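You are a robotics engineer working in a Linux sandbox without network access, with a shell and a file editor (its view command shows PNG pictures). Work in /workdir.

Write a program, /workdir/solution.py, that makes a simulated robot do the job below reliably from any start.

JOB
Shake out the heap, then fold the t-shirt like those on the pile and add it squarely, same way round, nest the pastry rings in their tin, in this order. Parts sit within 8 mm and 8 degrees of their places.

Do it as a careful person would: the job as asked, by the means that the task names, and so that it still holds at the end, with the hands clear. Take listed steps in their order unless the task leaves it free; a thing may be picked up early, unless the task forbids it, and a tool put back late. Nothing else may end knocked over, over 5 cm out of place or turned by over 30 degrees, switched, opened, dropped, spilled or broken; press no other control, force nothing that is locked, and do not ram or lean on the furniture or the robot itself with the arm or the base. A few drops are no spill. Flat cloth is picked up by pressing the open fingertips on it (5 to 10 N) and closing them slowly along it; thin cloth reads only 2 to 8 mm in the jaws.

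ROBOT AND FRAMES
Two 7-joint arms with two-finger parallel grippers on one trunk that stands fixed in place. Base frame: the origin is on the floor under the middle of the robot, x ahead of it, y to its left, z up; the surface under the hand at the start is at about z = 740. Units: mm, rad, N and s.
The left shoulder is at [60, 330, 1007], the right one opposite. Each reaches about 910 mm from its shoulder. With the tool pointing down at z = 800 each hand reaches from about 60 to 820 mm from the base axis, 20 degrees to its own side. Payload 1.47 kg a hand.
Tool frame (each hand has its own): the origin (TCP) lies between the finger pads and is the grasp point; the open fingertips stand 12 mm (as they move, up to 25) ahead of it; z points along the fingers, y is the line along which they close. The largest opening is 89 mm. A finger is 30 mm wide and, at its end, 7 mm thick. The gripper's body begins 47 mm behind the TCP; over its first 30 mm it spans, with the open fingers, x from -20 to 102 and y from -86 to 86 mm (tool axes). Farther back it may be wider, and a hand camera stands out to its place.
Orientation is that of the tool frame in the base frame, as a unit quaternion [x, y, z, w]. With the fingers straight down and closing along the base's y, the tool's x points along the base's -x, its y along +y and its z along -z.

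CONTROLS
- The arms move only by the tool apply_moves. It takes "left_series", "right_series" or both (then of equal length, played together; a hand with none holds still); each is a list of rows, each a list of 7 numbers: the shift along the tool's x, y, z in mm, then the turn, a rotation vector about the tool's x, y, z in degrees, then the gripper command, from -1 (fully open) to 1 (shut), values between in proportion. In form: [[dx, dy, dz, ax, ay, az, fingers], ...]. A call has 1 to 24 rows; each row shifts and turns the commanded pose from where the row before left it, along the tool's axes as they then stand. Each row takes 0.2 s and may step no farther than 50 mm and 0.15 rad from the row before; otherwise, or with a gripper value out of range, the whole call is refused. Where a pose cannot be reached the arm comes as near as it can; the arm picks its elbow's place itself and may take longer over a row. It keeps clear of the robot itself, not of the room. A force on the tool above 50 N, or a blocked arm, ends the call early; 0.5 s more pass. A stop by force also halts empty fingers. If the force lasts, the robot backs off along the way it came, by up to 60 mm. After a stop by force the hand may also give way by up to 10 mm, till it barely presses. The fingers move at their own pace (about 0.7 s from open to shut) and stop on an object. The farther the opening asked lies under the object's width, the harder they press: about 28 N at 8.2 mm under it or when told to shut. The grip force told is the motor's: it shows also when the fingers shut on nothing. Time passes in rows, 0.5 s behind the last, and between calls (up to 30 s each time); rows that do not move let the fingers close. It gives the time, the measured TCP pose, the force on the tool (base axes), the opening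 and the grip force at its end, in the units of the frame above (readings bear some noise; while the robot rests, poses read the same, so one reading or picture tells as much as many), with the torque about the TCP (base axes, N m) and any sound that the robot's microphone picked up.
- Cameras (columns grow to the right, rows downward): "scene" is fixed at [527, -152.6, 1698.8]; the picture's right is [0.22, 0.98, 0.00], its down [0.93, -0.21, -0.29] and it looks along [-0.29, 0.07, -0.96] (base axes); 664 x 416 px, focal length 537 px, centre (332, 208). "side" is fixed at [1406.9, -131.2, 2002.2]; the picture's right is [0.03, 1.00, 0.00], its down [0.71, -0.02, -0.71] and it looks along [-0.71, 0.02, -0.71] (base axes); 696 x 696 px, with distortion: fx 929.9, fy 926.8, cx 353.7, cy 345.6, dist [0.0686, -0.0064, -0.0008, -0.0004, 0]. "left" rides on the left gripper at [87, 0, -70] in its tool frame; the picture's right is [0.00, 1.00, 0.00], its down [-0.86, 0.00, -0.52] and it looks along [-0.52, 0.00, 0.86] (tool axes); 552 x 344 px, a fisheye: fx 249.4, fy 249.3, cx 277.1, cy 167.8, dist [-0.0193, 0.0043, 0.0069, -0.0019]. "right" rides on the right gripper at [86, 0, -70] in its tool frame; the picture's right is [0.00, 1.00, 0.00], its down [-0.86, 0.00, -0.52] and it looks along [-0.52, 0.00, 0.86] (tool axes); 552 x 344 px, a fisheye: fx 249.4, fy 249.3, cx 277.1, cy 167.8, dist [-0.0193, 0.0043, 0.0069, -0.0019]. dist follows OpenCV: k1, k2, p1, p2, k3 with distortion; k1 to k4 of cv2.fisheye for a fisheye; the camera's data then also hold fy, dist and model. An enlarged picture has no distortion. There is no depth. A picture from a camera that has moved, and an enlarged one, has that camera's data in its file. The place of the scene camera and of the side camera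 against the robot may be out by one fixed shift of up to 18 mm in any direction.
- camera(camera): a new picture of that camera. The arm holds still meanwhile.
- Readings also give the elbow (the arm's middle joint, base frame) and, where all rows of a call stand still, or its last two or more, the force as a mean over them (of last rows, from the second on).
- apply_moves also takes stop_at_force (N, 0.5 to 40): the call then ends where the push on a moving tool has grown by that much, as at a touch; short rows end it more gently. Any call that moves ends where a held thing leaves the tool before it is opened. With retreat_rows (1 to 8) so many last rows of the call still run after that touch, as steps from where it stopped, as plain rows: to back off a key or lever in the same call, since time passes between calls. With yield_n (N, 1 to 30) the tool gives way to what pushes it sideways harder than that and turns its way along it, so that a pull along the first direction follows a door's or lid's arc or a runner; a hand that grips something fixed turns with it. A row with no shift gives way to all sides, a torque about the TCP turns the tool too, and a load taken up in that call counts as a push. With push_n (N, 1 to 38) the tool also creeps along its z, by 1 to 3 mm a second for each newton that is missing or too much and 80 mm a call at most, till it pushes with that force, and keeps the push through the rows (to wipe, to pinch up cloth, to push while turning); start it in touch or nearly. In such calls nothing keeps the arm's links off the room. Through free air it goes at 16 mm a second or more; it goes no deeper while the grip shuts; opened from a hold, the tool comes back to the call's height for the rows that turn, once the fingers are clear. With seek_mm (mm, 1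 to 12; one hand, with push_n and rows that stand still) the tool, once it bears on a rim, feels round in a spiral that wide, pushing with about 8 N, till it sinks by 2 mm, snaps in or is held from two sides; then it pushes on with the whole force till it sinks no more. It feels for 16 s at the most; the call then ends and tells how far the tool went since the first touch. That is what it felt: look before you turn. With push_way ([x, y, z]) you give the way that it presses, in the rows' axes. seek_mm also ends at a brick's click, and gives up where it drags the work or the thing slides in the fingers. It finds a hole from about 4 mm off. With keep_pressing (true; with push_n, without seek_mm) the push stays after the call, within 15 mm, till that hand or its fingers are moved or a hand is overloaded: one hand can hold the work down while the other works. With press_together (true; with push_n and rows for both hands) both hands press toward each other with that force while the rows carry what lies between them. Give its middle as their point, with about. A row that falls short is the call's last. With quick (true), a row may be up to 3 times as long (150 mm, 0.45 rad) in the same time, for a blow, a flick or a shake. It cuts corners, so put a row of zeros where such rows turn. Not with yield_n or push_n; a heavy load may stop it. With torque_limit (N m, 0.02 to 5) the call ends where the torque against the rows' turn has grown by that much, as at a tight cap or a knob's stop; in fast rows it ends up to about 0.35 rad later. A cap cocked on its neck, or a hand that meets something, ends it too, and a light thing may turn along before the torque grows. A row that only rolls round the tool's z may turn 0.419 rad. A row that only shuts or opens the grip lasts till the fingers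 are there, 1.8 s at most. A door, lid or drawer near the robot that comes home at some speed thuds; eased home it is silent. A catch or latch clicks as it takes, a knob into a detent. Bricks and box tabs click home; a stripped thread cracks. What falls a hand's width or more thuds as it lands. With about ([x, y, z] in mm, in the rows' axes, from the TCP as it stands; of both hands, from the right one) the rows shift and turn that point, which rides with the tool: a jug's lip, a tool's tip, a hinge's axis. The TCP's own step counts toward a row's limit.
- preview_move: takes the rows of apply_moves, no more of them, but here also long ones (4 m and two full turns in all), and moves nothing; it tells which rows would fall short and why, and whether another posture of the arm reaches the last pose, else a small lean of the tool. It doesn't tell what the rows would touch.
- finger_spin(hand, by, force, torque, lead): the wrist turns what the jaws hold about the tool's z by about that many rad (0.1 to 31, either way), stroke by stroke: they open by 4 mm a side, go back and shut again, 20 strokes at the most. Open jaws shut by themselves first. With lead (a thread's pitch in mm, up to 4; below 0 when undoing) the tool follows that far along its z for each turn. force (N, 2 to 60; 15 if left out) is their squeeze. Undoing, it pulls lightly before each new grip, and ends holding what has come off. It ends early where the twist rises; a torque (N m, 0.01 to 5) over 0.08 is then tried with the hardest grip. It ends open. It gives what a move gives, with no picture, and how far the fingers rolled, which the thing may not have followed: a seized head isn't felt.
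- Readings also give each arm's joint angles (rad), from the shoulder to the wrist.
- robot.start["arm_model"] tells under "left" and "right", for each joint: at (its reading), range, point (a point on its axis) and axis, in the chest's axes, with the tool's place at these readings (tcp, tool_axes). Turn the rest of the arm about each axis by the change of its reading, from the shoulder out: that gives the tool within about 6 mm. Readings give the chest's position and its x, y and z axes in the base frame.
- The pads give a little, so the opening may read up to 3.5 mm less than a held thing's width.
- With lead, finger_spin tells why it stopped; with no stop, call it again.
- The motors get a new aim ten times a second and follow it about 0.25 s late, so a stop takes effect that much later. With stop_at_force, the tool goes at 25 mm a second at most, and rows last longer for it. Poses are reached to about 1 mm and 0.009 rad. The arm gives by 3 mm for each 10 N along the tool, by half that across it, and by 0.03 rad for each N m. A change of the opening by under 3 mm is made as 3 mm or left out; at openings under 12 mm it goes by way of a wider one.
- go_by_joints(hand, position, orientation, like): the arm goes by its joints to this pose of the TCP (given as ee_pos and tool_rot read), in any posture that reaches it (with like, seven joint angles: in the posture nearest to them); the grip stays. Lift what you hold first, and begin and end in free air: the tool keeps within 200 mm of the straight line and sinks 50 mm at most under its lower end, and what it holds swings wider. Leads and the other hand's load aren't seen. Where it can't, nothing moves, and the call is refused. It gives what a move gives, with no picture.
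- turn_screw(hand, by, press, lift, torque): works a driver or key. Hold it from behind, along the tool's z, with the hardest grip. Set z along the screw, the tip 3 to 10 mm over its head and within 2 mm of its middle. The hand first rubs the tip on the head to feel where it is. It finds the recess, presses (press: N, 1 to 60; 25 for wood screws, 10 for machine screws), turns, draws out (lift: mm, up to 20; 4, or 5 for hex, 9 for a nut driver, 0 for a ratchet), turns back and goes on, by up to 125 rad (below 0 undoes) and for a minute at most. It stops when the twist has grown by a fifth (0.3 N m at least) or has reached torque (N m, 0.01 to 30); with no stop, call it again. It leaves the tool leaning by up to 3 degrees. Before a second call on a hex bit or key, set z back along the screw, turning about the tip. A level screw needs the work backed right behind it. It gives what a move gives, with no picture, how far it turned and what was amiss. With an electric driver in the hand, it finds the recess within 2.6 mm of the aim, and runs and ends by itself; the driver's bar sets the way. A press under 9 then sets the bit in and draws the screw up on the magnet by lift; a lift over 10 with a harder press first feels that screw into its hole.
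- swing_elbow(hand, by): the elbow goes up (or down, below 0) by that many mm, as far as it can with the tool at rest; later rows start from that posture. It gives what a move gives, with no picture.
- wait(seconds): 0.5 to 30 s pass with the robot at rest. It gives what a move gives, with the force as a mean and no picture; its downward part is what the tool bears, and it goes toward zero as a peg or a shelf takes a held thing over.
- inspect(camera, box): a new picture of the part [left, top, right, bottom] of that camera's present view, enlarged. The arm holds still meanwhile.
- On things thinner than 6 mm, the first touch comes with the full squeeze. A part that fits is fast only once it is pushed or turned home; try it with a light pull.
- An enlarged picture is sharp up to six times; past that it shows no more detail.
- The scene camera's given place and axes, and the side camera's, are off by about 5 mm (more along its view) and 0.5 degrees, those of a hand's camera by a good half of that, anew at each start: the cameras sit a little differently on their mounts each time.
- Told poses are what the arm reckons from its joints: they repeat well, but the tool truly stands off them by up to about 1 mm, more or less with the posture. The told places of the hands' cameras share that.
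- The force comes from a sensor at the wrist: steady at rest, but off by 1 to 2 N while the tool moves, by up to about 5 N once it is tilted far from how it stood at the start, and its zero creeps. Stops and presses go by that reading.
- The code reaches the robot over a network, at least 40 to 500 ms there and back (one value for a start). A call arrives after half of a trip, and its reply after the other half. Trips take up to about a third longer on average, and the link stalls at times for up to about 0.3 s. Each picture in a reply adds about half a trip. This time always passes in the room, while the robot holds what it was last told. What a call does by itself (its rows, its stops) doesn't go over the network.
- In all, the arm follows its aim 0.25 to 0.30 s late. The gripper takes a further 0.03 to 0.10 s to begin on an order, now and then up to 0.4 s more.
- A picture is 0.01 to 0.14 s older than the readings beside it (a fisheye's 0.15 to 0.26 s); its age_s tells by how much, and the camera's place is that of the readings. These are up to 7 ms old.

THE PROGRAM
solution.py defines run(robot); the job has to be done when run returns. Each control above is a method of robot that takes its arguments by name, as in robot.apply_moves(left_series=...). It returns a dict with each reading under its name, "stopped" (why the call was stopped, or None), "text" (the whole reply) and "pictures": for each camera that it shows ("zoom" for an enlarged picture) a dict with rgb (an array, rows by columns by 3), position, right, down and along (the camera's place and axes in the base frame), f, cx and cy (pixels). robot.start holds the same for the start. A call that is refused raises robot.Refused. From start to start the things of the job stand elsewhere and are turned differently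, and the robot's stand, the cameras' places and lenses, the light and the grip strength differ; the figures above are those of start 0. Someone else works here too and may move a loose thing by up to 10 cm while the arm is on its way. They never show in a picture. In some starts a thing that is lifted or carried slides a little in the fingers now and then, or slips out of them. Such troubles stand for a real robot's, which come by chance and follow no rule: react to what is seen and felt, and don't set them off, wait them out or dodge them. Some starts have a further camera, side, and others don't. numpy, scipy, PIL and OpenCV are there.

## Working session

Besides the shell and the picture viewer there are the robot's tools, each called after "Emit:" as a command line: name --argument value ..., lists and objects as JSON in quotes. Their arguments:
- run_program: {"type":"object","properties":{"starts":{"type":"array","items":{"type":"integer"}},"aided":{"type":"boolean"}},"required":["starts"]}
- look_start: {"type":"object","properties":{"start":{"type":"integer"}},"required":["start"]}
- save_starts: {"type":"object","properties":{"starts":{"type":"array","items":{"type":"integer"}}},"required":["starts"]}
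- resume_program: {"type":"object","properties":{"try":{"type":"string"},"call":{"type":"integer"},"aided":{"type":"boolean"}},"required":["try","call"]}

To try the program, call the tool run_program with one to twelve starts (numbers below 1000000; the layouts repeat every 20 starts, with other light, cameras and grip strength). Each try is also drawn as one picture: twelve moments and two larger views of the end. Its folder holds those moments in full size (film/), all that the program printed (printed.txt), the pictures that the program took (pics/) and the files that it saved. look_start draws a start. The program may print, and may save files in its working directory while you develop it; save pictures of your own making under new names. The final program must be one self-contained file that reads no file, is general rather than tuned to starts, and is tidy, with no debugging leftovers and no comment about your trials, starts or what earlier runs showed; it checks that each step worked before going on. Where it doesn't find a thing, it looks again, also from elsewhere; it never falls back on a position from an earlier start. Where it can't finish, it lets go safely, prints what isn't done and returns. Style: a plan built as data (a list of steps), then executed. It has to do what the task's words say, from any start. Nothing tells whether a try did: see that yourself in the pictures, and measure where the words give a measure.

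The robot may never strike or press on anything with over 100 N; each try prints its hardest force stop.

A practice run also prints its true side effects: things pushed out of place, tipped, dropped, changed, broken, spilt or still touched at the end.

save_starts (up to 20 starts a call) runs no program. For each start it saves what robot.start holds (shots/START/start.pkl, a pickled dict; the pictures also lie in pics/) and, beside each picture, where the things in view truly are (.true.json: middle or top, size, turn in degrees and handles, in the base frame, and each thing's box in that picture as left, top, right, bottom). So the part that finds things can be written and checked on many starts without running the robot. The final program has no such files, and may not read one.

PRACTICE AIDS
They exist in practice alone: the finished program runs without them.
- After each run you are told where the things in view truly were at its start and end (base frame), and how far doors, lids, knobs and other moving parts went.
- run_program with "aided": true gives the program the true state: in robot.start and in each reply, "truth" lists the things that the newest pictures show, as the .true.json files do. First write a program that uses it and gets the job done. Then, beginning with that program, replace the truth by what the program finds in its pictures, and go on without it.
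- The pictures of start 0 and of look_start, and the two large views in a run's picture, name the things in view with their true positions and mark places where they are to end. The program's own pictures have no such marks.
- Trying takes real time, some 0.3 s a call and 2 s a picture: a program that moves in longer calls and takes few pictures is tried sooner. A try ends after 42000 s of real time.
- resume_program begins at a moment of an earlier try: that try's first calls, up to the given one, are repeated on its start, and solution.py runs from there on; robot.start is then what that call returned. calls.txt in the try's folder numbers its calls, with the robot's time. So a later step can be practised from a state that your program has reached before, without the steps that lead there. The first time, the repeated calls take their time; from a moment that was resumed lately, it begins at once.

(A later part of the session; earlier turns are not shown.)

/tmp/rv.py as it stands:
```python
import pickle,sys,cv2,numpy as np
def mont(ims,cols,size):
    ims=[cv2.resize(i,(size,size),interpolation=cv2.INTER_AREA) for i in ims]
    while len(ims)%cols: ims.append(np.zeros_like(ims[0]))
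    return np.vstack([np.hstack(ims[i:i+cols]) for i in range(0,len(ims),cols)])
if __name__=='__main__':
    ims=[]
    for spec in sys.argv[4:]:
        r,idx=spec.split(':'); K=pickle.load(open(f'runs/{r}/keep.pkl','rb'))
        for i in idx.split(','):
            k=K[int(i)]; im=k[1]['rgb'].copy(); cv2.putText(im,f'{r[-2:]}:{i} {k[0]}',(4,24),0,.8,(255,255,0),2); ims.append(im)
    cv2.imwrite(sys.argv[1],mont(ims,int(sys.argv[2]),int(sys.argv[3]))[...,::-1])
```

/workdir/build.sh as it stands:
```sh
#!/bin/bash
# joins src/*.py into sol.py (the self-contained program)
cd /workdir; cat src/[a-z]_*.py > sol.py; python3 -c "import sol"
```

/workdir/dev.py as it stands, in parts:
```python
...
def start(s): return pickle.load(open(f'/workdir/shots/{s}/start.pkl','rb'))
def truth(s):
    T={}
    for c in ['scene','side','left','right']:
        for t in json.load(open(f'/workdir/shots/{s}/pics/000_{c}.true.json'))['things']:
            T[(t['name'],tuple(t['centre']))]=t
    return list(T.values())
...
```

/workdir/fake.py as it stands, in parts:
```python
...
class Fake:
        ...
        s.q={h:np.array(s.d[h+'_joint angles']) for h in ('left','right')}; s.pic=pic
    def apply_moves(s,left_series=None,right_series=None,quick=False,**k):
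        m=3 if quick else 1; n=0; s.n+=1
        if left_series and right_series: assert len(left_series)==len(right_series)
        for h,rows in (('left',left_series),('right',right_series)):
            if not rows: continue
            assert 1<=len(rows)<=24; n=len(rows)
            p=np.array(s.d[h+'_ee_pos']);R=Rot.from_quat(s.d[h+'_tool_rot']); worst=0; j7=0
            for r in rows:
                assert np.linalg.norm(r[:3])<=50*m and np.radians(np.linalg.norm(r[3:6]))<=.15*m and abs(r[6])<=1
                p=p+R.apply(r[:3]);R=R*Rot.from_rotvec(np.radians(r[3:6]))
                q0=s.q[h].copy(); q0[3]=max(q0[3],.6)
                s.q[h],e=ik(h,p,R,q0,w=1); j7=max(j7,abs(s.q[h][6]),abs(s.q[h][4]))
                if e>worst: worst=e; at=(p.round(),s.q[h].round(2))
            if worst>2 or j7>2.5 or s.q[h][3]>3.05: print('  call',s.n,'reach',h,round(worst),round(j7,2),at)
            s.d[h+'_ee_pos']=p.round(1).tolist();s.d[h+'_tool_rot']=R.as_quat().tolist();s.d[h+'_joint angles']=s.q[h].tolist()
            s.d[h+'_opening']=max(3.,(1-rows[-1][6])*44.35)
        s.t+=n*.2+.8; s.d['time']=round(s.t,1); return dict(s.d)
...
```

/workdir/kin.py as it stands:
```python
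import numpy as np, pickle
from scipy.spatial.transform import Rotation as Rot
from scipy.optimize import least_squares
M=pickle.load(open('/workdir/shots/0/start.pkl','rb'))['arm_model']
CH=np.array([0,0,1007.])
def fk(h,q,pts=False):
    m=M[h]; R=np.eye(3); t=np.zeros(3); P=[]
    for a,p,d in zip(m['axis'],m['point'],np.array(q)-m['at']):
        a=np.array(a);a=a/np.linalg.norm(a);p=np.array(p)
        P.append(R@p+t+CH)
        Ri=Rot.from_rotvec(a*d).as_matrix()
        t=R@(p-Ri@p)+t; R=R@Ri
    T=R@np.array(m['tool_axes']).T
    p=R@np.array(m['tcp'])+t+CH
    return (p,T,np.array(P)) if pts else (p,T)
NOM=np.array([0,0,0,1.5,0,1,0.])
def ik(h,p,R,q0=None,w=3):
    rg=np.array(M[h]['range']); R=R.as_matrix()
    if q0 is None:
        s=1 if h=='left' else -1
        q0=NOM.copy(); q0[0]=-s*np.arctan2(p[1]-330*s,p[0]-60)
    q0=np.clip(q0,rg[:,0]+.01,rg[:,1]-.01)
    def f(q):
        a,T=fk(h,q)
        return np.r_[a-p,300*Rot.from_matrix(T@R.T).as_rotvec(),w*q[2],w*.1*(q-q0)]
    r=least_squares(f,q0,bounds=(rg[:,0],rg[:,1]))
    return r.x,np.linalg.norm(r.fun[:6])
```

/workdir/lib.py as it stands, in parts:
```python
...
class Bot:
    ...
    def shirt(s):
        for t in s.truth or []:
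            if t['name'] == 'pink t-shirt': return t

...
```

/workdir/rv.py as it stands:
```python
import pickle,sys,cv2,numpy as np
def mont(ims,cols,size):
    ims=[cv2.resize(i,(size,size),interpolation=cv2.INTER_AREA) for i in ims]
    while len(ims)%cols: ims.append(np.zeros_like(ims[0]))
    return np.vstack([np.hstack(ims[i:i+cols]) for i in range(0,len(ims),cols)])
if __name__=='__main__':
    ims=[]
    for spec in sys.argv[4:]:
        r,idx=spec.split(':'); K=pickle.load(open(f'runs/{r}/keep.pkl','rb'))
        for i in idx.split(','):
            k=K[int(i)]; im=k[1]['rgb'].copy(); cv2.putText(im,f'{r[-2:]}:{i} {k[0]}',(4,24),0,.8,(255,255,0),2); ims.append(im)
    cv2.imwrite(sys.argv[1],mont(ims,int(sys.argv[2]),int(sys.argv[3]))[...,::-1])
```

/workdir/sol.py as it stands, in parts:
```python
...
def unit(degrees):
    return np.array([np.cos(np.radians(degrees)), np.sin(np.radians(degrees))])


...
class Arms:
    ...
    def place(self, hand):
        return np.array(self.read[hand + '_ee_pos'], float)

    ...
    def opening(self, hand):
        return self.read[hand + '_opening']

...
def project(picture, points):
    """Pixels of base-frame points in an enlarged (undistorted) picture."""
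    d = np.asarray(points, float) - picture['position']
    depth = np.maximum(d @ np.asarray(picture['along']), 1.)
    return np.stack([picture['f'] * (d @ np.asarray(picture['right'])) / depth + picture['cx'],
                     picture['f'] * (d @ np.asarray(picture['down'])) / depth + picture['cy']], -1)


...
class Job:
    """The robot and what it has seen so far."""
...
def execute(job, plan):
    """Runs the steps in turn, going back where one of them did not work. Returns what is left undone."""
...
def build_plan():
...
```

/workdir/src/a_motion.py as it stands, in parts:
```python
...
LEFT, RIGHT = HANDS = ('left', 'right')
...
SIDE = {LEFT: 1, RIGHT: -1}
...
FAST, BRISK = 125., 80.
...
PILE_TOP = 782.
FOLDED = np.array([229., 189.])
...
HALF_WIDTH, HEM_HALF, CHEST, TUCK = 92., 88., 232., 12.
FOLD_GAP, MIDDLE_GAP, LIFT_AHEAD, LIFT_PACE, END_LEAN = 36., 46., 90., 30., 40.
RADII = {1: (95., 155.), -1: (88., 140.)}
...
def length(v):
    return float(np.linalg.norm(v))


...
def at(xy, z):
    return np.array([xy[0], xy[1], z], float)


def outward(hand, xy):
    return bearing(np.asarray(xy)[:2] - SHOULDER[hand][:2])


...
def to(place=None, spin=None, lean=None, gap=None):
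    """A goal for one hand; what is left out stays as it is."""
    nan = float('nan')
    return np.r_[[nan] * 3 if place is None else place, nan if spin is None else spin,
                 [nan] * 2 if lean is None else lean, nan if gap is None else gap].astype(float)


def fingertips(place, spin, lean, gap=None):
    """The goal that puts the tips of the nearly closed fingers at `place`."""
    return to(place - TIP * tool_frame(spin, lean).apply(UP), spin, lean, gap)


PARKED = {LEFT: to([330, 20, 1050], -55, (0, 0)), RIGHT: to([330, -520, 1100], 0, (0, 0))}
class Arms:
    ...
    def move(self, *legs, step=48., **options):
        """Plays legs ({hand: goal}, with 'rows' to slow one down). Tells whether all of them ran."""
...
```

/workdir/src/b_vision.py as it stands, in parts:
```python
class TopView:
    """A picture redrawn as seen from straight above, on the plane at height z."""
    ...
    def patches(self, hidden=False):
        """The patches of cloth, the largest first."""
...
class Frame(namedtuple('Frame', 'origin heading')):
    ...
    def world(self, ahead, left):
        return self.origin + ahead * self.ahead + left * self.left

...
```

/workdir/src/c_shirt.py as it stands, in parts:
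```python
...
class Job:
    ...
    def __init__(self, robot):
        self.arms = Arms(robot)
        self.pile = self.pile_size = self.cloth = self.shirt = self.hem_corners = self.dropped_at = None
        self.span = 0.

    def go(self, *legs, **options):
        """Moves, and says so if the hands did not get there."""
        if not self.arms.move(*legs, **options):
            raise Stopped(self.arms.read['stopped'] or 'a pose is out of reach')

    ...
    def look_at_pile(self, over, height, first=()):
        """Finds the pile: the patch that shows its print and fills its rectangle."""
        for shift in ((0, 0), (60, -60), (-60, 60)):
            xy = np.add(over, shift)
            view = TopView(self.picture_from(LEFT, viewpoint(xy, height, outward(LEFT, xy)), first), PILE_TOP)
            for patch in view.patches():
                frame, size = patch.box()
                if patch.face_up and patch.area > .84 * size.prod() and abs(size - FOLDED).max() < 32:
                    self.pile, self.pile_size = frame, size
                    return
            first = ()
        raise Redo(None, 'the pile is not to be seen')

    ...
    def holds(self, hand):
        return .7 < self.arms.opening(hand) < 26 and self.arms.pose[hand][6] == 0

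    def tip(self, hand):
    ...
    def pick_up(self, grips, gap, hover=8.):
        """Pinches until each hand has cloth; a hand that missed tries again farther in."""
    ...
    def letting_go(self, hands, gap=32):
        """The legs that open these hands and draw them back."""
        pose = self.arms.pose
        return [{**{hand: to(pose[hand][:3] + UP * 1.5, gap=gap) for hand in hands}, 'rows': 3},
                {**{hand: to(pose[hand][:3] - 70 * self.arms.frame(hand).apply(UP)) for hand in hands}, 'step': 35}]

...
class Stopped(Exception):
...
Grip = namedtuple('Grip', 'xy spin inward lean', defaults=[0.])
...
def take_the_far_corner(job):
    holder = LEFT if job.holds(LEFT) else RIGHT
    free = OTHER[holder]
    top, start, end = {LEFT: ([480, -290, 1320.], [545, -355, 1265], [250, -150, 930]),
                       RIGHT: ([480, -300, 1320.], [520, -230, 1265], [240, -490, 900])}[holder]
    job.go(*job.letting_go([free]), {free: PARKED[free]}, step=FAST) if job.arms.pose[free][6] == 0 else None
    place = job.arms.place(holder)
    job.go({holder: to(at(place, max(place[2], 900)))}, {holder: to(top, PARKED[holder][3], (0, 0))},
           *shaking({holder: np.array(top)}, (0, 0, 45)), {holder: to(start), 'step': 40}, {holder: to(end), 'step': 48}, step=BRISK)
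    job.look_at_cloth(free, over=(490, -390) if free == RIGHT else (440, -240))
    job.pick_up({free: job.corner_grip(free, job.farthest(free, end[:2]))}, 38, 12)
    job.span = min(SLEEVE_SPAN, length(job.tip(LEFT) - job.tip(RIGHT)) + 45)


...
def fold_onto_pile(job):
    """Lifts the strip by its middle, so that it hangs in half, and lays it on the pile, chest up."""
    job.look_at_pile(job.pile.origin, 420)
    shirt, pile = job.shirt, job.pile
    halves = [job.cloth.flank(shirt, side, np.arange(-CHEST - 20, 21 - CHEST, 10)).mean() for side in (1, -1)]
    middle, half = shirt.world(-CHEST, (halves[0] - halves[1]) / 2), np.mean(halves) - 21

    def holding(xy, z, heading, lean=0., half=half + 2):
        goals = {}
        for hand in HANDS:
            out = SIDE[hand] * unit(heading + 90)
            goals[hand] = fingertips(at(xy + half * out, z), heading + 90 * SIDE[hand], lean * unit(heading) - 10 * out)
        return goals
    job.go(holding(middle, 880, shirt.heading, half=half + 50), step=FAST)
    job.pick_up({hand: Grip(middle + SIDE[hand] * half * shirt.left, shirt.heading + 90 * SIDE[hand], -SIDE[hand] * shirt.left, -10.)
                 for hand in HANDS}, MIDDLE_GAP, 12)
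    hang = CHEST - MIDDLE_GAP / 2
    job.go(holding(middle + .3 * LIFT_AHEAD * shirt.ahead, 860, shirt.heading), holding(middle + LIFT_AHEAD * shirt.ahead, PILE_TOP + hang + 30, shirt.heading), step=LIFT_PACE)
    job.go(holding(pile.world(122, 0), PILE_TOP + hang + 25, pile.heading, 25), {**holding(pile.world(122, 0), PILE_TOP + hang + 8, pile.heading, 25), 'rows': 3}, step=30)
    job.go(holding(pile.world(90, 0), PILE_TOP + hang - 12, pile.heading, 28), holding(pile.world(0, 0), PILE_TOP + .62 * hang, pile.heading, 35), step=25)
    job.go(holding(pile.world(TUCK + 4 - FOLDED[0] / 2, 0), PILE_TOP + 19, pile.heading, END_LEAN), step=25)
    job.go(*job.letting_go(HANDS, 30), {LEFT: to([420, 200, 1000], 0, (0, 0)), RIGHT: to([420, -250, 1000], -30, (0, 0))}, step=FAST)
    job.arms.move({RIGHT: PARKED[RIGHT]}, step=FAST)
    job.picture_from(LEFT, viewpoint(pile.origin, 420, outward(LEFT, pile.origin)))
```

View /tmp/m.png

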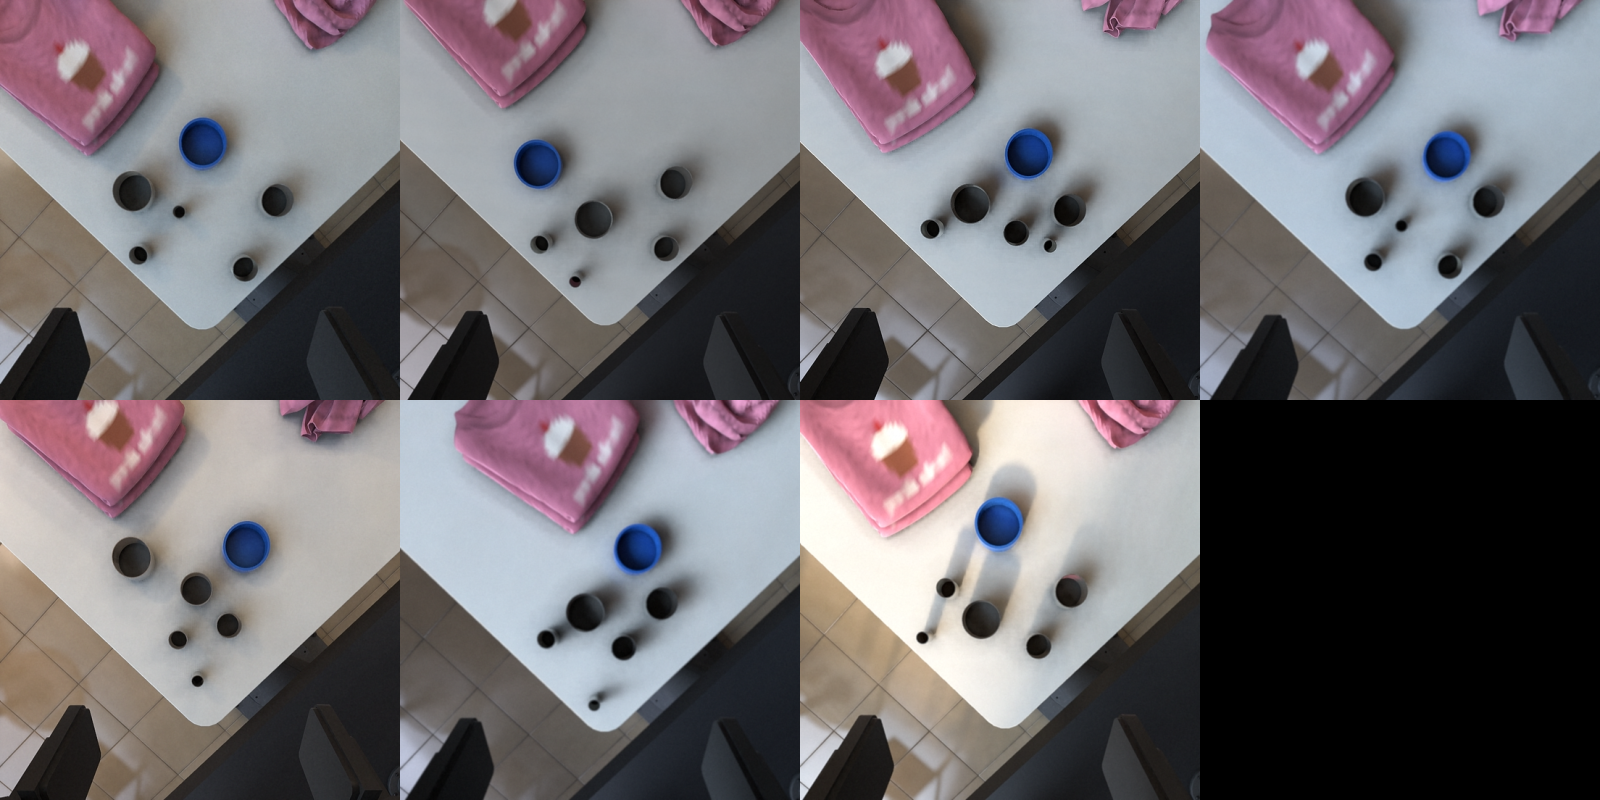

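```bash
cd /workdir; for d in runs/*/; do echo -n "$d $(ls $d/pics 2>/dev/null | wc -l) $(ls $d/*.pkl 2>/dev/null | wc -l); "; done; echo; ls shots shots/0 shots/0/pics viz | head -120
```

```text
runs/002_start0/ 0 0; runs/003_start0/ 0 0; runs/003_start1/ 0 0; runs/003_start10/ 0 0; runs/003_start11/ 0 0; runs/003_start2/ 0 0; runs/003_start3/ 0 0; runs/003_start4/ 0 0; runs/003_start5/ 0 0; runs/003_start6/ 0 0; runs/003_start7/ 0 0; runs/003_start8/ 0 0; runs/003_start9/ 0 0; runs/004_start0/ 0 0; runs/004_start1/ 0 0; runs/004_start12/ 0 0; runs/004_start2/ 0 0; runs/004_start3/ 0 0; runs/004_start4/ 0 0; runs/004_start5/ 0 0; runs/005_start1/ 0 0; runs/006_start2/ 0 0; runs/007_start0/ 0 0; runs/007_start1/ 0 0; runs/007_start2/ 0 0; runs/007_start3/ 0 0; runs/007_start4/ 0 0; runs/007_start5/ 0 0; runs/007_start6/ 0 0; runs/008_start10/ 0 0; runs/008_start11/ 0 0; runs/008_start12/ 0 0; runs/008_start13/ 0 0; runs/008_start7/ 0 0; runs/008_start8/ 0 0; runs/008_start9/ 0 0; runs/009_start0/ 54 1; runs/009_start1/ 54 1; runs/009_start2/ 54 1; runs/009_start3/ 54 1; runs/009_start4/ 54 1; runs/009_start5/ 54 1; runs/009_start6/ 54 1; 
shots:
0
1
10
11
12
13
14
15
16
17
18
19
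2
3
4
5
6
7
8
9

shots/0:
pics
start.pkl

shots/0/pics:
000_left.json
000_left.png
000_left.true.json
000_right.json
000_right.png
000_right.true.json
000_scene.json
000_scene.png
000_scene.true.json
000_side.json
000_side.png
000_side.true.json

viz:
a.png
b.png
scene.png
side_a.png
side_b.png
side_c.png
```

```bash
cd /workdir; cat > /tmp/t/pile2.py <<'E'
import pickle, numpy as np, cv2, sol
from dev import start, truth
ims=[]
for S in range(20):
    st=start(S); pic=st['pictures']['scene']; pic={k:(np.array(v) if k!='model' else v) for k,v in pic.items()}
    v=sol.TopView(pic,sol.PILE_TOP)
    t=[x for x in truth(S) if x['name'].startswith('folded') and x['centre'][2]>760]
    print(S,[(x['centre'],x.get('yaw',x.get('turn'))) for x in t],end=' ')
    for p in v.patches():
        f,s=p.box()
        if f.origin[1]>-150: print('   ',np.round(f.origin,1),round(f.heading,1),np.round(s,1),p.face_up,len(p.printed)*4,round(p.area/s.prod(),2),end='')
    print()
    ims.append(np.clip(v.rgb[::-1,::-1][40:240,50:250],0,255).astype(np.uint8))
from rv import mont
cv2.imwrite('/tmp/m.png',mont(ims,5,300)[...,::-1])
E
python3 /tmp/t/pile2.py
```

```text
0 [([666.0, 32.0, 771.0], -85.0)]     [585.3  33.2] 77.5 [196.6 102. ] True 1488 0.66
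1 [([686.0, -41.0, 771.0], -92.0)]     [682.7 -35.1] -1.4 [231.  188.5] True 4004 0.89
2 [([646.0, 10.0, 771.0], -101.0)]     [575.9 -24.3] -63.0 [141.8  90.7] False 784 0.61
3 [([634.0, -9.0, 771.0], -89.0)]     [635.  -8.] 0.0 [244. 182.] True 3968 0.81
4 [([680.0, -32.0, 771.0], -86.0)]     [677. -29.] 0.0 [240. 176.] False 692 0.63
5 [([611.0, -72.0, 771.0], -78.0)]     [602.  -69.6] 12.0 [228.3 184.5] True 3852 0.91
6 [([670.0, -4.0, 771.0], -99.0)]     [666.7 -13.6] -7.0 [234.7 188.8] True 4504 0.89
7 [([608.0, -20.0, 771.0], -114.0)]     [599.3 -23.2] -23.4 [230.  191.1] True 3672 0.88
8 [([589.0, -19.0, 771.0], -96.0)]     [570.  -52.2] -8.4 [233.8 109.2] False 696 0.5
9 [([675.0, -4.0, 771.0], -92.0)]     [610.5   9.4] 79.4 [189.  111.3] True 1584 0.76
10 [([627.0, 59.0, 771.0], -90.0)]     [634.5  51.9] -1.7 [231.7 178.9] True 4152 0.74
11 [([644.0, -44.0, 771.0], -89.0)]     [629. -46.] 0.0 [228. 182.] True 3888 0.77
12 [([690.0, 15.0, 771.0], -107.0)]     [674.6   3.1] -15.8 [231.4 184.1] False 32 0.66
13 [([627.0, 33.0, 771.0], -76.0)]     [624.   21.6] 13.7 [229.7 186.1] True 3768 0.91
14 [([620.0, -33.0, 771.0], -98.0)]     [604.4 -36. ] -8.3 [232.9 184.5] True 3656 0.89
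15 [([639.0, 41.0, 771.0], -90.0)]     [718.8  73.9] -34.6 [146.3 107. ] False 0 0.55
16 [([617.0, 36.0, 771.0], -80.0)]     [615.3  26.4] 11.5 [232.6 185.5] True 3708 0.91
17 [([614.0, -19.0, 771.0], -86.0)]     [593.4 -14.8] 4.9 [236.6 182. ] True 3532 0.86
18 [([583.0, 43.0, 771.0], -82.0)] 
19 [([609.0, -22.0, 771.0], -107.0)]     [604.1 -24.7] -18.4 [229.1 182.9] True 4132 0.84
```

View /tmp/m.png

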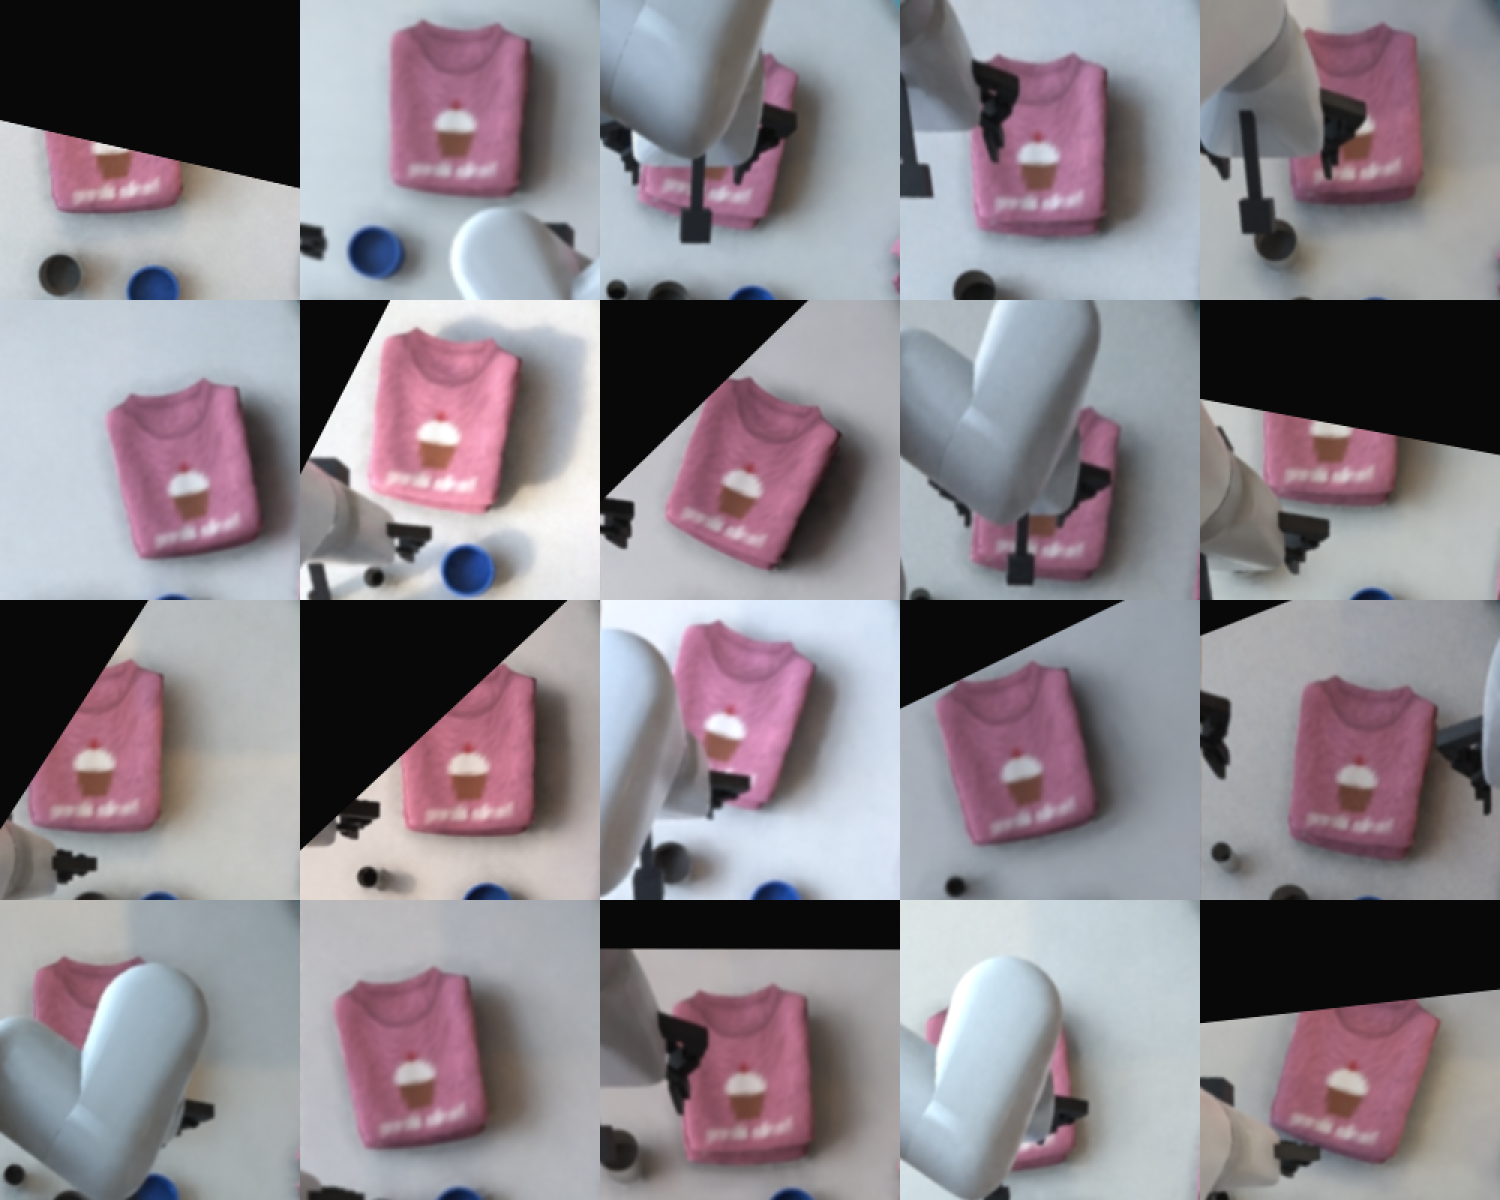

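```bash
cd /workdir; cat > dry.py <<'E'
"""offline dry run of sol.py with made-up pictures"""
import sys, numpy as np, cv2, sol
from fake import Fake
from dev import truth
H=np.array([(0,159),(0,-159),(252,-159),(247,-202),(323,-240),(390,-122),(430,-50),(430,50),(390,122),(323,240),(247,202),(252,159)],float)
PR=np.array([(235,-40),(235,40),(320,25),(320,-25)],float)
def put(o,ang,H=H):
    u=sol.unit(ang); v=np.array([-u[1],u[0]]); return np.array(o)+H@np.array([u,v])
def rect(x0,x1,y0,y1): return np.array([[x0,y0],[x0,y1],[x1,y1],[x1,y0]],float)
def dry(S,classA,verbose=True):
    f=Fake(S,None)
    t=[x for x in truth(S) if x['name'].startswith('folded') and x['centre'][2]>760]
    pc,ph=(np.array(t[0]['centre'][:2]),t[0].get('yaw',t[0].get('turn'))+90) if t else (np.array([620,0.]),0)
    flat=[put((248,-305),2)]+([] if classA else [put((248,-305),2,PR)])
    Hl=H.copy(); Hl[:,1]=np.minimum(Hl[:,1],92); Hr=Hl.copy(); Hr[:,1]=np.maximum(Hr[:,1],-92)
    tl=np.array([(240,-150),(240,-585),(330,-600),(370,-527),(575,-527),(575,-209),(370,-209),(330,-140.)])
    seq=[[],[rect(440,540,-380,-280)],[np.array([[460,-490],[310,-260],[377,-230],[480,-350.]])],[np.array([[260,-150],[420,-380],[560,-380],[500,-250.]])],
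         [np.array([(240,-150),(240,-585),(500,-480),(560,-300.)])],[tl],flat]
    if classA: seq+=[[put((420,-160),-90)],[put((248,-305),2),put((248,-305),2,PR)]]
    seq+=[[put((248,-295),2,Hl)],[put((248,-295),2,Hr)],[],[]]
    it=iter(seq)
    def pic(s,r):
        e=next(it); p=dict(position=np.array([470,-250,1500.]),right=np.array([0,-1.,0]),down=np.array([-1.,0,0]),along=np.array([0,0,-1.]),f=480,cx=276,cy=276)
        im=np.full((552,552,3),180,np.uint8)
        for q,c,z in [(put(pc,ph,rect(-114,114,-94,94)),(160,85,110),782),(put(pc,ph,rect(-100,0,-35,35)),(220,220,220),782)]+[(q,c,744) for q,c in zip(e,[(160,85,110),(220,220,220)])]:
            cv2.fillPoly(im,[sol.project(p,np.c_[q,np.full(len(q),z)]).astype(np.int32)],c)
        p['rgb']=im; return p
    f.pic=pic
    plan=sol.build_plan(); job=sol.Job(f)
    call=job.arms.call
    def c(name,**k):
        r=call(name,**k)
        if verbose: print('  ',f.n,name,len(k.get('left_series',k.get('right_series',[]))),*[np.round(job.arms.place(h)).astype(int).tolist() for h in sol.HANDS],[round(job.arms.opening(h)) for h in sol.HANDS],'push' if 'push_n' in k else '',round(f.t))
        return r
    job.arms.call=c
    print(S,sol.execute(job,plan),f.t,f.n,job.shirt,job.shirt_length)
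if __name__=='__main__':
    dry(int(sys.argv[1]),int(sys.argv[2]),len(sys.argv)>3)
E
python3 dry.py 1 0 v
```

```text
   1 go_by_joints 0 [456, 82, 1021] [406, -350, 1203] [89, 89]  0
   2 go_by_joints 0 [515, 30, 1163] [406, -350, 1203] [89, 89]  0
   3 apply_moves 1 [515, 30, 1163] [406, -350, 1203] [89, 89]  1
   4 inspect 0 [515, 30, 1163] [406, -350, 1203] [89, 89]  2
   5 apply_moves 3 [330, 20, 1050] [406, -350, 1203] [89, 89]  3
   6 inspect 0 [330, 20, 1050] [406, -350, 1203] [89, 89]  3
   7 apply_moves 9 [330, 20, 1050] [489, -324, 833] [89, 3]  6
   8 apply_moves 22 [330, 20, 1050] [440, -470, 775] [89, 3]  11
   9 apply_moves 10 [330, 20, 1050] [406, -350, 1203] [50, 89]  14
   10 inspect 0 [330, 20, 1050] [406, -350, 1203] [50, 89]  14
   11 apply_moves 2 [330, 20, 1050] [330, -520, 1100] [50, 89]  16
   12 apply_moves 5 [370, -253, 776] [330, -520, 1100] [38, 89]  18
   13 apply_moves 15 [370, -253, 776] [330, -520, 1100] [3, 89] push 21
   14 apply_moves 24 [356, -224, 1050] [330, -520, 1100] [3, 89]  27
   15 apply_moves 4 [250, -150, 930] [330, -520, 1100] [3, 89]  29
   16 apply_moves 2 [250, -150, 930] [436, -390, 1203] [3, 89]  30
   17 inspect 0 [250, -150, 930] [436, -390, 1203] [3, 89]  30
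   18 apply_moves 6 [250, -150, 930] [540, -364, 776] [3, 38]  32
   19 apply_moves 15 [250, -150, 930] [540, -364, 776] [3, 3] push 36
   20 apply_moves 1 [250, -150, 930] [540, -364, 806] [3, 38]  37
   21 apply_moves 3 [250, -150, 930] [535, -361, 776] [3, 44]  38
   22 apply_moves 16 [250, -150, 930] [535, -361, 776] [3, 3] push 42
   23 apply_moves 1 [250, -150, 930] [535, -361, 806] [3, 38]  43
   24 apply_moves 3 [250, -150, 930] [530, -358, 776] [3, 50]  45
   25 apply_moves 17 [250, -150, 930] [530, -358, 776] [3, 3] push 49
   26 apply_moves 1 [250, -150, 930] [530, -358, 806] [3, 38]  50
take the far corner: the fingers closed on nothing
   27 apply_moves 24 [356, -224, 1050] [530, -358, 806] [3, 38]  56
   28 apply_moves 4 [250, -150, 930] [530, -358, 806] [3, 38]  57
   29 apply_moves 4 [250, -150, 930] [436, -390, 1203] [3, 89]  59
   30 inspect 0 [250, -150, 930] [436, -390, 1203] [3, 89]  59
   31 apply_moves 8 [250, -150, 930] [255, -563, 786] [3, 38]  62
   32 apply_moves 18 [250, -150, 930] [255, -563, 786] [3, 3] push 66
   33 apply_moves 1 [250, -150, 930] [255, -563, 816] [3, 38]  67
   34 apply_moves 3 [250, -150, 930] [258, -558, 786] [3, 44]  69
   35 apply_moves 19 [250, -150, 930] [258, -558, 786] [3, 3] push 73
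   36 apply_moves 22 [644, -158, 1110] [636, -593, 1110] [3, 3]  78
   37 apply_moves 11 [256, -153, 778] [248, -582, 778] [3, 3]  81
   38 apply_moves 9 [256, -153, 778] [406, -350, 1203] [3, 89]  84
   39 inspect 0 [256, -153, 778] [406, -350, 1203] [3, 89]  84
   40 apply_moves 6 [330, -90, 900] [406, -350, 1203] [32, 89]  86
   41 apply_moves 7 [559, -222, 775] [559, -507, 772] [34, 34]  89
   42 apply_moves 13 [559, -223, 775] [559, -508, 772] [3, 3] push 92
   43 apply_moves 17 [728, -170, 1180] [722, -460, 1180] [3, 3]  96
  call 44 reach right 0 1.37 (array([ 611., -457., 1082.]), array([-0.23,  0.33, -0.  ,  1.29,  0.  ,  1.52,  1.34]))
   44 apply_moves 14 [265, -163, 770] [259, -447, 770] [3, 3]  100
   45 apply_moves 13 [330, 20, 1050] [406, -350, 1203] [32, 89]  103
   46 inspect 0 [330, 20, 1050] [406, -350, 1203] [32, 89]  104
   47 apply_moves 4 [271, -106, 850] [628, -199, 900] [32, 89]  105
   48 apply_moves 3 [271, -216, 772] [628, -199, 772] [36, 36]  107
   49 apply_moves 13 [272, -216, 772] [630, -199, 772] [3, 3] push 110
   50 apply_moves 8 [284, -320, 864] [634, -362, 923] [3, 3]  113
   51 apply_moves 10 [270, -175, 772] [628, -188, 772] [3, 3]  115
   52 apply_moves 11 [330, 20, 1050] [426, -297, 1203] [28, 89]  118
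   53 inspect 0 [330, 20, 1050] [426, -297, 1203] [28, 89]  119
   54 apply_moves 4 [276, -270, 850] [634, -375, 900] [28, 89]  120
   55 apply_moves 4 [263, -381, 776] [634, -375, 772] [36, 36]  122
   56 apply_moves 14 [264, -381, 776] [635, -375, 772] [3, 3] push 126
   57 apply_moves 10 [280, -283, 857] [630, -227, 908] [3, 3]  128
   58 apply_moves 8 [275, -368, 772] [633, -363, 772] [3, 3]  131
   59 apply_moves 13 [330, 20, 1050] [425, -287, 1203] [28, 89]  134
   60 inspect 0 [330, 20, 1050] [425, -287, 1203] [28, 89]  135
   61 apply_moves 3 [640, -13, 1063] [425, -287, 1203] [89, 89]  136
   62 inspect 0 [640, -13, 1063] [425, -287, 1203] [89, 89]  137
   63 apply_moves 6 [443, -163, 904] [451, -412, 904] [89, 89]  139
   64 apply_moves 3 [444, -213, 778] [450, -362, 778] [46, 46]  140
   65 apply_moves 16 [444, -212, 778] [450, -363, 778] [3, 3] push 144
   66 apply_moves 10 [534, -208, 1045] [540, -361, 1045] [3, 3]  147
   67 apply_moves 15 [802, 32, 1020] [796, -121, 1020] [3, 3]  151
   68 apply_moves 7 [676, 36, 931] [670, -116, 931] [3, 3]  153
  call 69 reach left 0 3.05 (array([605.,  39., 851.]), array([ 0.86,  0.46, -0.5 ,  2.1 , -1.01, -0.11,  3.05]))
  call 69 reach right 0 3.05 (array([ 613., -114.,  867.]), array([ 0.6 ,  0.34, -0.37,  2.17, -1.12, -0.08,  3.05]))
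   69 apply_moves 7 [576, 40, 819] [570, -112, 819] [3, 3]  155
  call 70 reach left 0 3.05 (array([ 420.,  200., 1000.]), array([ 0.01,  0.21,  0.4 ,  1.7 ,  3.05, -1.25, -2.71]))
  call 70 reach right 0 3.05 (array([ 441., -224.,  974.]), array([-0.11,  0.14,  0.44,  1.84,  3.05, -1.03, -2.05]))
   70 apply_moves 10 [420, 200, 1000] [420, -250, 1000] [30, 30]  158
  call 71 reach right 1 3.05 (array([ 330., -520., 1100.]), array([-1.83,  0.64,  1.9 ,  1.7 ,  2.54, -1.66, -3.05]))
   71 apply_moves 3 [420, 200, 1000] [330, -520, 1100] [30, 30]  159
  call 72 reach left 56 3.05 (array([ 641.,  -13., 1063.]), array([ 0.34,  1.11,  1.64,  0.46,  1.58, -1.52, -2.86]))
   72 apply_moves 3 [640, -13, 1063] [330, -520, 1100] [89, 30]  161
   73 inspect 0 [640, -13, 1063] [330, -520, 1100] [89, 30]  161
1 [] 161.10000000000005 73 Frame(origin=array([ 678.83942366, -279.32034017]), heading=np.float64(1.9167234932815456)) 429.6925195016648
```

```bash
cd /workdir; python3 - <<'E'
import re
p='src/c_shirt.py'; s=open(p).read()
s=s.replace("        self.span = 0.\n","        self.span = self.shirt_length = 0.\n")
s=s.replace("patch.area > .84 * size.prod()","patch.area > .83 * size.prod()")
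s=s.replace("and self.arms.pose[hand][6] == 0\n","and self.arms.pose[hand][6] < 1\n")
s=s.replace("""    job.go(*job.letting_go([free]), {free: PARKED[free]}, step=FAST) if job.arms.pose[free][6] == 0 else None
""","""    if length(job.arms.place(free) - PARKED[free][:3]) > 30:
        job.go(*job.letting_go([free]), {free: PARKED[free]}, step=FAST)
""")
old=s[s.index("    def holding(xy, z, heading"):s.index("    job.arms.move({RIGHT: PARKED[RIGHT]}, step=FAST)")]
new='''    def holding(xy, z, heading, lean=0., half=half + 2):
        goals = {}
        for hand in HANDS:
            out = SIDE[hand] * unit(heading + 90)
            tip = at(xy + half * out, z)
            goals[hand] = fingertips(tip, heading + 90 * SIDE[hand], lean * unit(outward(hand, tip)) if lean else -10 * out)
        return goals
    job.go(holding(middle, 880, shirt.heading, half=half + 50), step=FAST)
    job.pick_up({hand: Grip(middle + SIDE[hand] * half * shirt.left, shirt.heading + 90 * SIDE[hand], -SIDE[hand] * shirt.left, -10.)
                 for hand in HANDS}, MIDDLE_GAP, 12)
    hang = CHEST - MIDDLE_GAP / 2
    job.go(holding(middle + .3 * LIFT_AHEAD * shirt.ahead, 860, shirt.heading),
           holding(middle + LIFT_AHEAD * shirt.ahead, PILE_TOP + hang + 30, shirt.heading), step=LIFT_PACE)
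    job.go(holding(pile.world(122, 0), PILE_TOP + hang + 25, pile.heading, 25), {**holding(pile.world(122, 0), PILE_TOP + hang + 8, pile.heading, 25), 'rows': 3}, step=30)
    job.go(holding(pile.world(90, 0), PILE_TOP + hang - 12, pile.heading, 25), holding(pile.world(0, 0), PILE_TOP + .62 * hang, pile.heading, 25), step=25)
    job.go(holding(pile.world(TUCK + 4 - FOLDED[0] / 2, 0), PILE_TOP + 19, pile.heading, END_LEAN), step=25)
    job.go(*job.letting_go(HANDS, 30), {LEFT: to([450, 200, 1000], 0, (0, 0)), RIGHT: to([450, -250, 1000], -30, (0, 0))}, step=FAST)
'''
s=s.replace(old,new); open(p,'w').write(s)
p='src/a_motion.py'; s=open(p).read()
s=s.replace("90., 30., 40.","90., 30., 25."); open(p,'w').write(s)
E
./build.sh; for s in 1 7 13 18 5; do python3 dry.py $s 0; done; python3 dry.py 12 1 v | tail -62
```

```text
  call 34 reach right 0 1.37 (array([ 611., -457., 1082.]), array([-0.23,  0.33, -0.  ,  1.29,  0.  ,  1.52,  1.34]))
1 [] 138.3 63 Frame(origin=array([ 678.83942366, -279.32034017]), heading=np.float64(1.9167234932815456)) 429.6925195016648
  call 34 reach right 0 1.37 (array([ 608., -459., 1080.]), array([-0.23,  0.32, -0.  ,  1.31,  0.  ,  1.51,  1.34]))
  call 59 reach right 0 2.57 (array([481., -50., 823.]), array([ 0.59,  0.19, -0.  ,  2.48,  0.  ,  0.03,  2.57]))
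  call 60 reach right 0 2.57 (array([ 455., -113.,  915.]), array([ 0.5 , -0.18, -0.  ,  2.51,  0.06,  0.48,  2.07]))
7 [] 137.3 63 Frame(origin=array([ 678.83942366, -279.32034017]), heading=np.float64(1.9167234932815456)) 429.6925195016648
  call 34 reach right 0 1.37 (array([ 611., -457., 1082.]), array([-0.23,  0.33, -0.  ,  1.29,  0.  ,  1.52,  1.34]))
13 [] 138.70000000000002 63 Frame(origin=array([ 678.83942366, -279.32034017]), heading=np.float64(1.9167234932815456)) 429.6925195016648
  call 34 reach right 0 1.37 (array([ 611., -457., 1082.]), array([-0.23,  0.33, -0.  ,  1.29,  0.  ,  1.52,  1.34]))
18 [] 138.3 63 Frame(origin=array([ 678.83942366, -279.32034017]), heading=np.float64(1.9167234932815456)) 429.6925195016648
  call 34 reach right 0 1.31 (array([ 586., -484., 1070.]), array([-0.29,  0.25, -0.  ,  1.43,  0.  ,  1.46,  1.29]))
5 [] 138.10000000000002 63 Frame(origin=array([ 678.84447267, -279.33861973]), heading=np.float64(1.909396794192089)) 429.69461071517634
   21 apply_moves 11 [256, -153, 778] [248, -582, 778] [3, 3]  43
   22 apply_moves 9 [256, -153, 778] [406, -350, 1203] [3, 89]  46
   23 inspect 0 [256, -153, 778] [406, -350, 1203] [3, 89]  46
   24 apply_moves 6 [256, -153, 778] [482, -465, 772] [3, 38]  48
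   25 apply_moves 14 [256, -153, 778] [482, -465, 772] [3, 3] push 52
   26 apply_moves 17 [644, -158, 1110] [636, -593, 1110] [3, 3]  56
   27 apply_moves 11 [256, -153, 778] [248, -582, 778] [3, 3]  59
   28 apply_moves 9 [256, -153, 778] [406, -350, 1203] [3, 89]  62
   29 inspect 0 [256, -153, 778] [406, -350, 1203] [3, 89]  62
   30 apply_moves 6 [330, -90, 900] [406, -350, 1203] [32, 89]  64
   31 apply_moves 7 [559, -222, 775] [559, -507, 772] [34, 34]  66
   32 apply_moves 13 [559, -223, 775] [559, -508, 772] [3, 3] push 70
   33 apply_moves 17 [728, -170, 1180] [722, -460, 1180] [3, 3]  74
  call 34 reach right 0 1.37 (array([ 611., -457., 1082.]), array([-0.23,  0.33, -0.  ,  1.29,  0.  ,  1.52,  1.34]))
   34 apply_moves 14 [265, -163, 770] [259, -447, 770] [3, 3]  77
   35 apply_moves 13 [330, 20, 1050] [406, -350, 1203] [32, 89]  81
   36 inspect 0 [330, 20, 1050] [406, -350, 1203] [32, 89]  81
   37 apply_moves 6 [267, -169, 772] [601, -177, 772] [34, 34]  83
   38 apply_moves 13 [268, -169, 772] [602, -177, 772] [3, 3] push 87
   39 apply_moves 21 [675, -254, 1130] [605, -580, 1130] [3, 3]  92
   40 apply_moves 12 [309, -179, 772] [241, -499, 772] [3, 3]  95
   41 apply_moves 12 [330, 20, 1050] [406, -350, 1203] [32, 89]  98
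   42 inspect 0 [330, 20, 1050] [406, -350, 1203] [32, 89]  99
turn it face up: the t-shirt lay face down
  call 43 reach right 0 3.05 (array([ 281., -177.,  772.]), array([-0.49, -0.56,  1.33,  2.88,  0.99,  0.66,  3.05]))
   43 apply_moves 10 [559, -173, 772] [281, -177, 772] [34, 34]  101
  call 44 reach right 0 3.05 (array([ 281., -177.,  772.]), array([-0.49, -0.56,  1.33,  2.88,  0.99,  0.66,  3.05]))
   44 apply_moves 13 [558, -173, 772] [280, -177, 772] [3, 3] push 105
  call 45 reach right 0 3.05 (array([ 280., -177.,  836.]), array([-0.38, -0.9 ,  1.08,  2.84,  0.91,  1.06,  3.05]))
   45 apply_moves 21 [728, -171, 1180] [722, -459, 1180] [3, 3]  110
  call 46 reach right 0 1.37 (array([ 609., -456., 1080.]), array([-0.23,  0.32, -0.  ,  1.31,  0.  ,  1.52,  1.35]))
   46 apply_moves 14 [265, -164, 770] [259, -446, 770] [3, 3]  113
   47 apply_moves 13 [330, 20, 1050] [406, -350, 1203] [32, 89]  117
   48 inspect 0 [330, 20, 1050] [406, -350, 1203] [32, 89]  117
   49 apply_moves 4 [271, -106, 850] [628, -199, 900] [32, 89]  119
   50 apply_moves 3 [271, -216, 772] [628, -199, 772] [36, 36]  120
   51 apply_moves 13 [272, -216, 772] [630, -199, 772] [3, 3] push 124
   52 apply_moves 8 [284, -320, 864] [634, -362, 923] [3, 3]  126
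   53 apply_moves 10 [270, -175, 772] [628, -177, 772] [3, 3]  129
   54 apply_moves 11 [330, 20, 1050] [426, -297, 1203] [28, 89]  132
   55 inspect 0 [330, 20, 1050] [426, -297, 1203] [28, 89]  132
   56 apply_moves 4 [276, -270, 850] [634, -375, 900] [28, 89]  134
   57 apply_moves 4 [263, -381, 776] [634, -375, 772] [36, 36]  136
   58 apply_moves 14 [264, -381, 776] [635, -375, 772] [3, 3] push 139
   59 apply_moves 10 [280, -283, 857] [630, -227, 908] [3, 3]  142
   60 apply_moves 8 [275, -368, 772] [633, -363, 772] [3, 3]  144
   61 apply_moves 13 [330, 20, 1050] [425, -287, 1203] [28, 89]  148
   62 inspect 0 [330, 20, 1050] [425, -287, 1203] [28, 89]  148
   63 apply_moves 3 [642, 40, 1063] [425, -287, 1203] [89, 89]  150
   64 inspect 0 [642, 40, 1063] [425, -287, 1203] [89, 89]  150
   65 apply_moves 6 [443, -163, 904] [451, -412, 904] [89, 89]  152
   66 apply_moves 3 [444, -213, 778] [450, -362, 778] [46, 46]  154
   67 apply_moves 16 [444, -212, 778] [450, -363, 778] [3, 3] push 158
   68 apply_moves 10 [534, -208, 1045] [540, -361, 1045] [3, 3]  160
   69 apply_moves 16 [819, 52, 1021] [776, -92, 1021] [3, 3]  164
   70 apply_moves 7 [702, 88, 933] [660, -58, 933] [3, 3]  167
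   71 apply_moves 6 [608, 117, 823] [566, -30, 823] [3, 3]  169
   72 apply_moves 9 [450, 200, 1000] [450, -250, 1000] [30, 30]  171
   73 apply_moves 3 [450, 200, 1000] [330, -520, 1100] [30, 30]  173
   74 apply_moves 3 [642, 40, 1063] [330, -520, 1100] [89, 30]  174
   75 inspect 0 [642, 40, 1063] [330, -520, 1100] [89, 30]  175
12 [] 174.50000000000006 75 Frame(origin=array([ 678.83942366, -279.32034017]), heading=np.float64(1.9167234932815456)) 429.6925195016648
```

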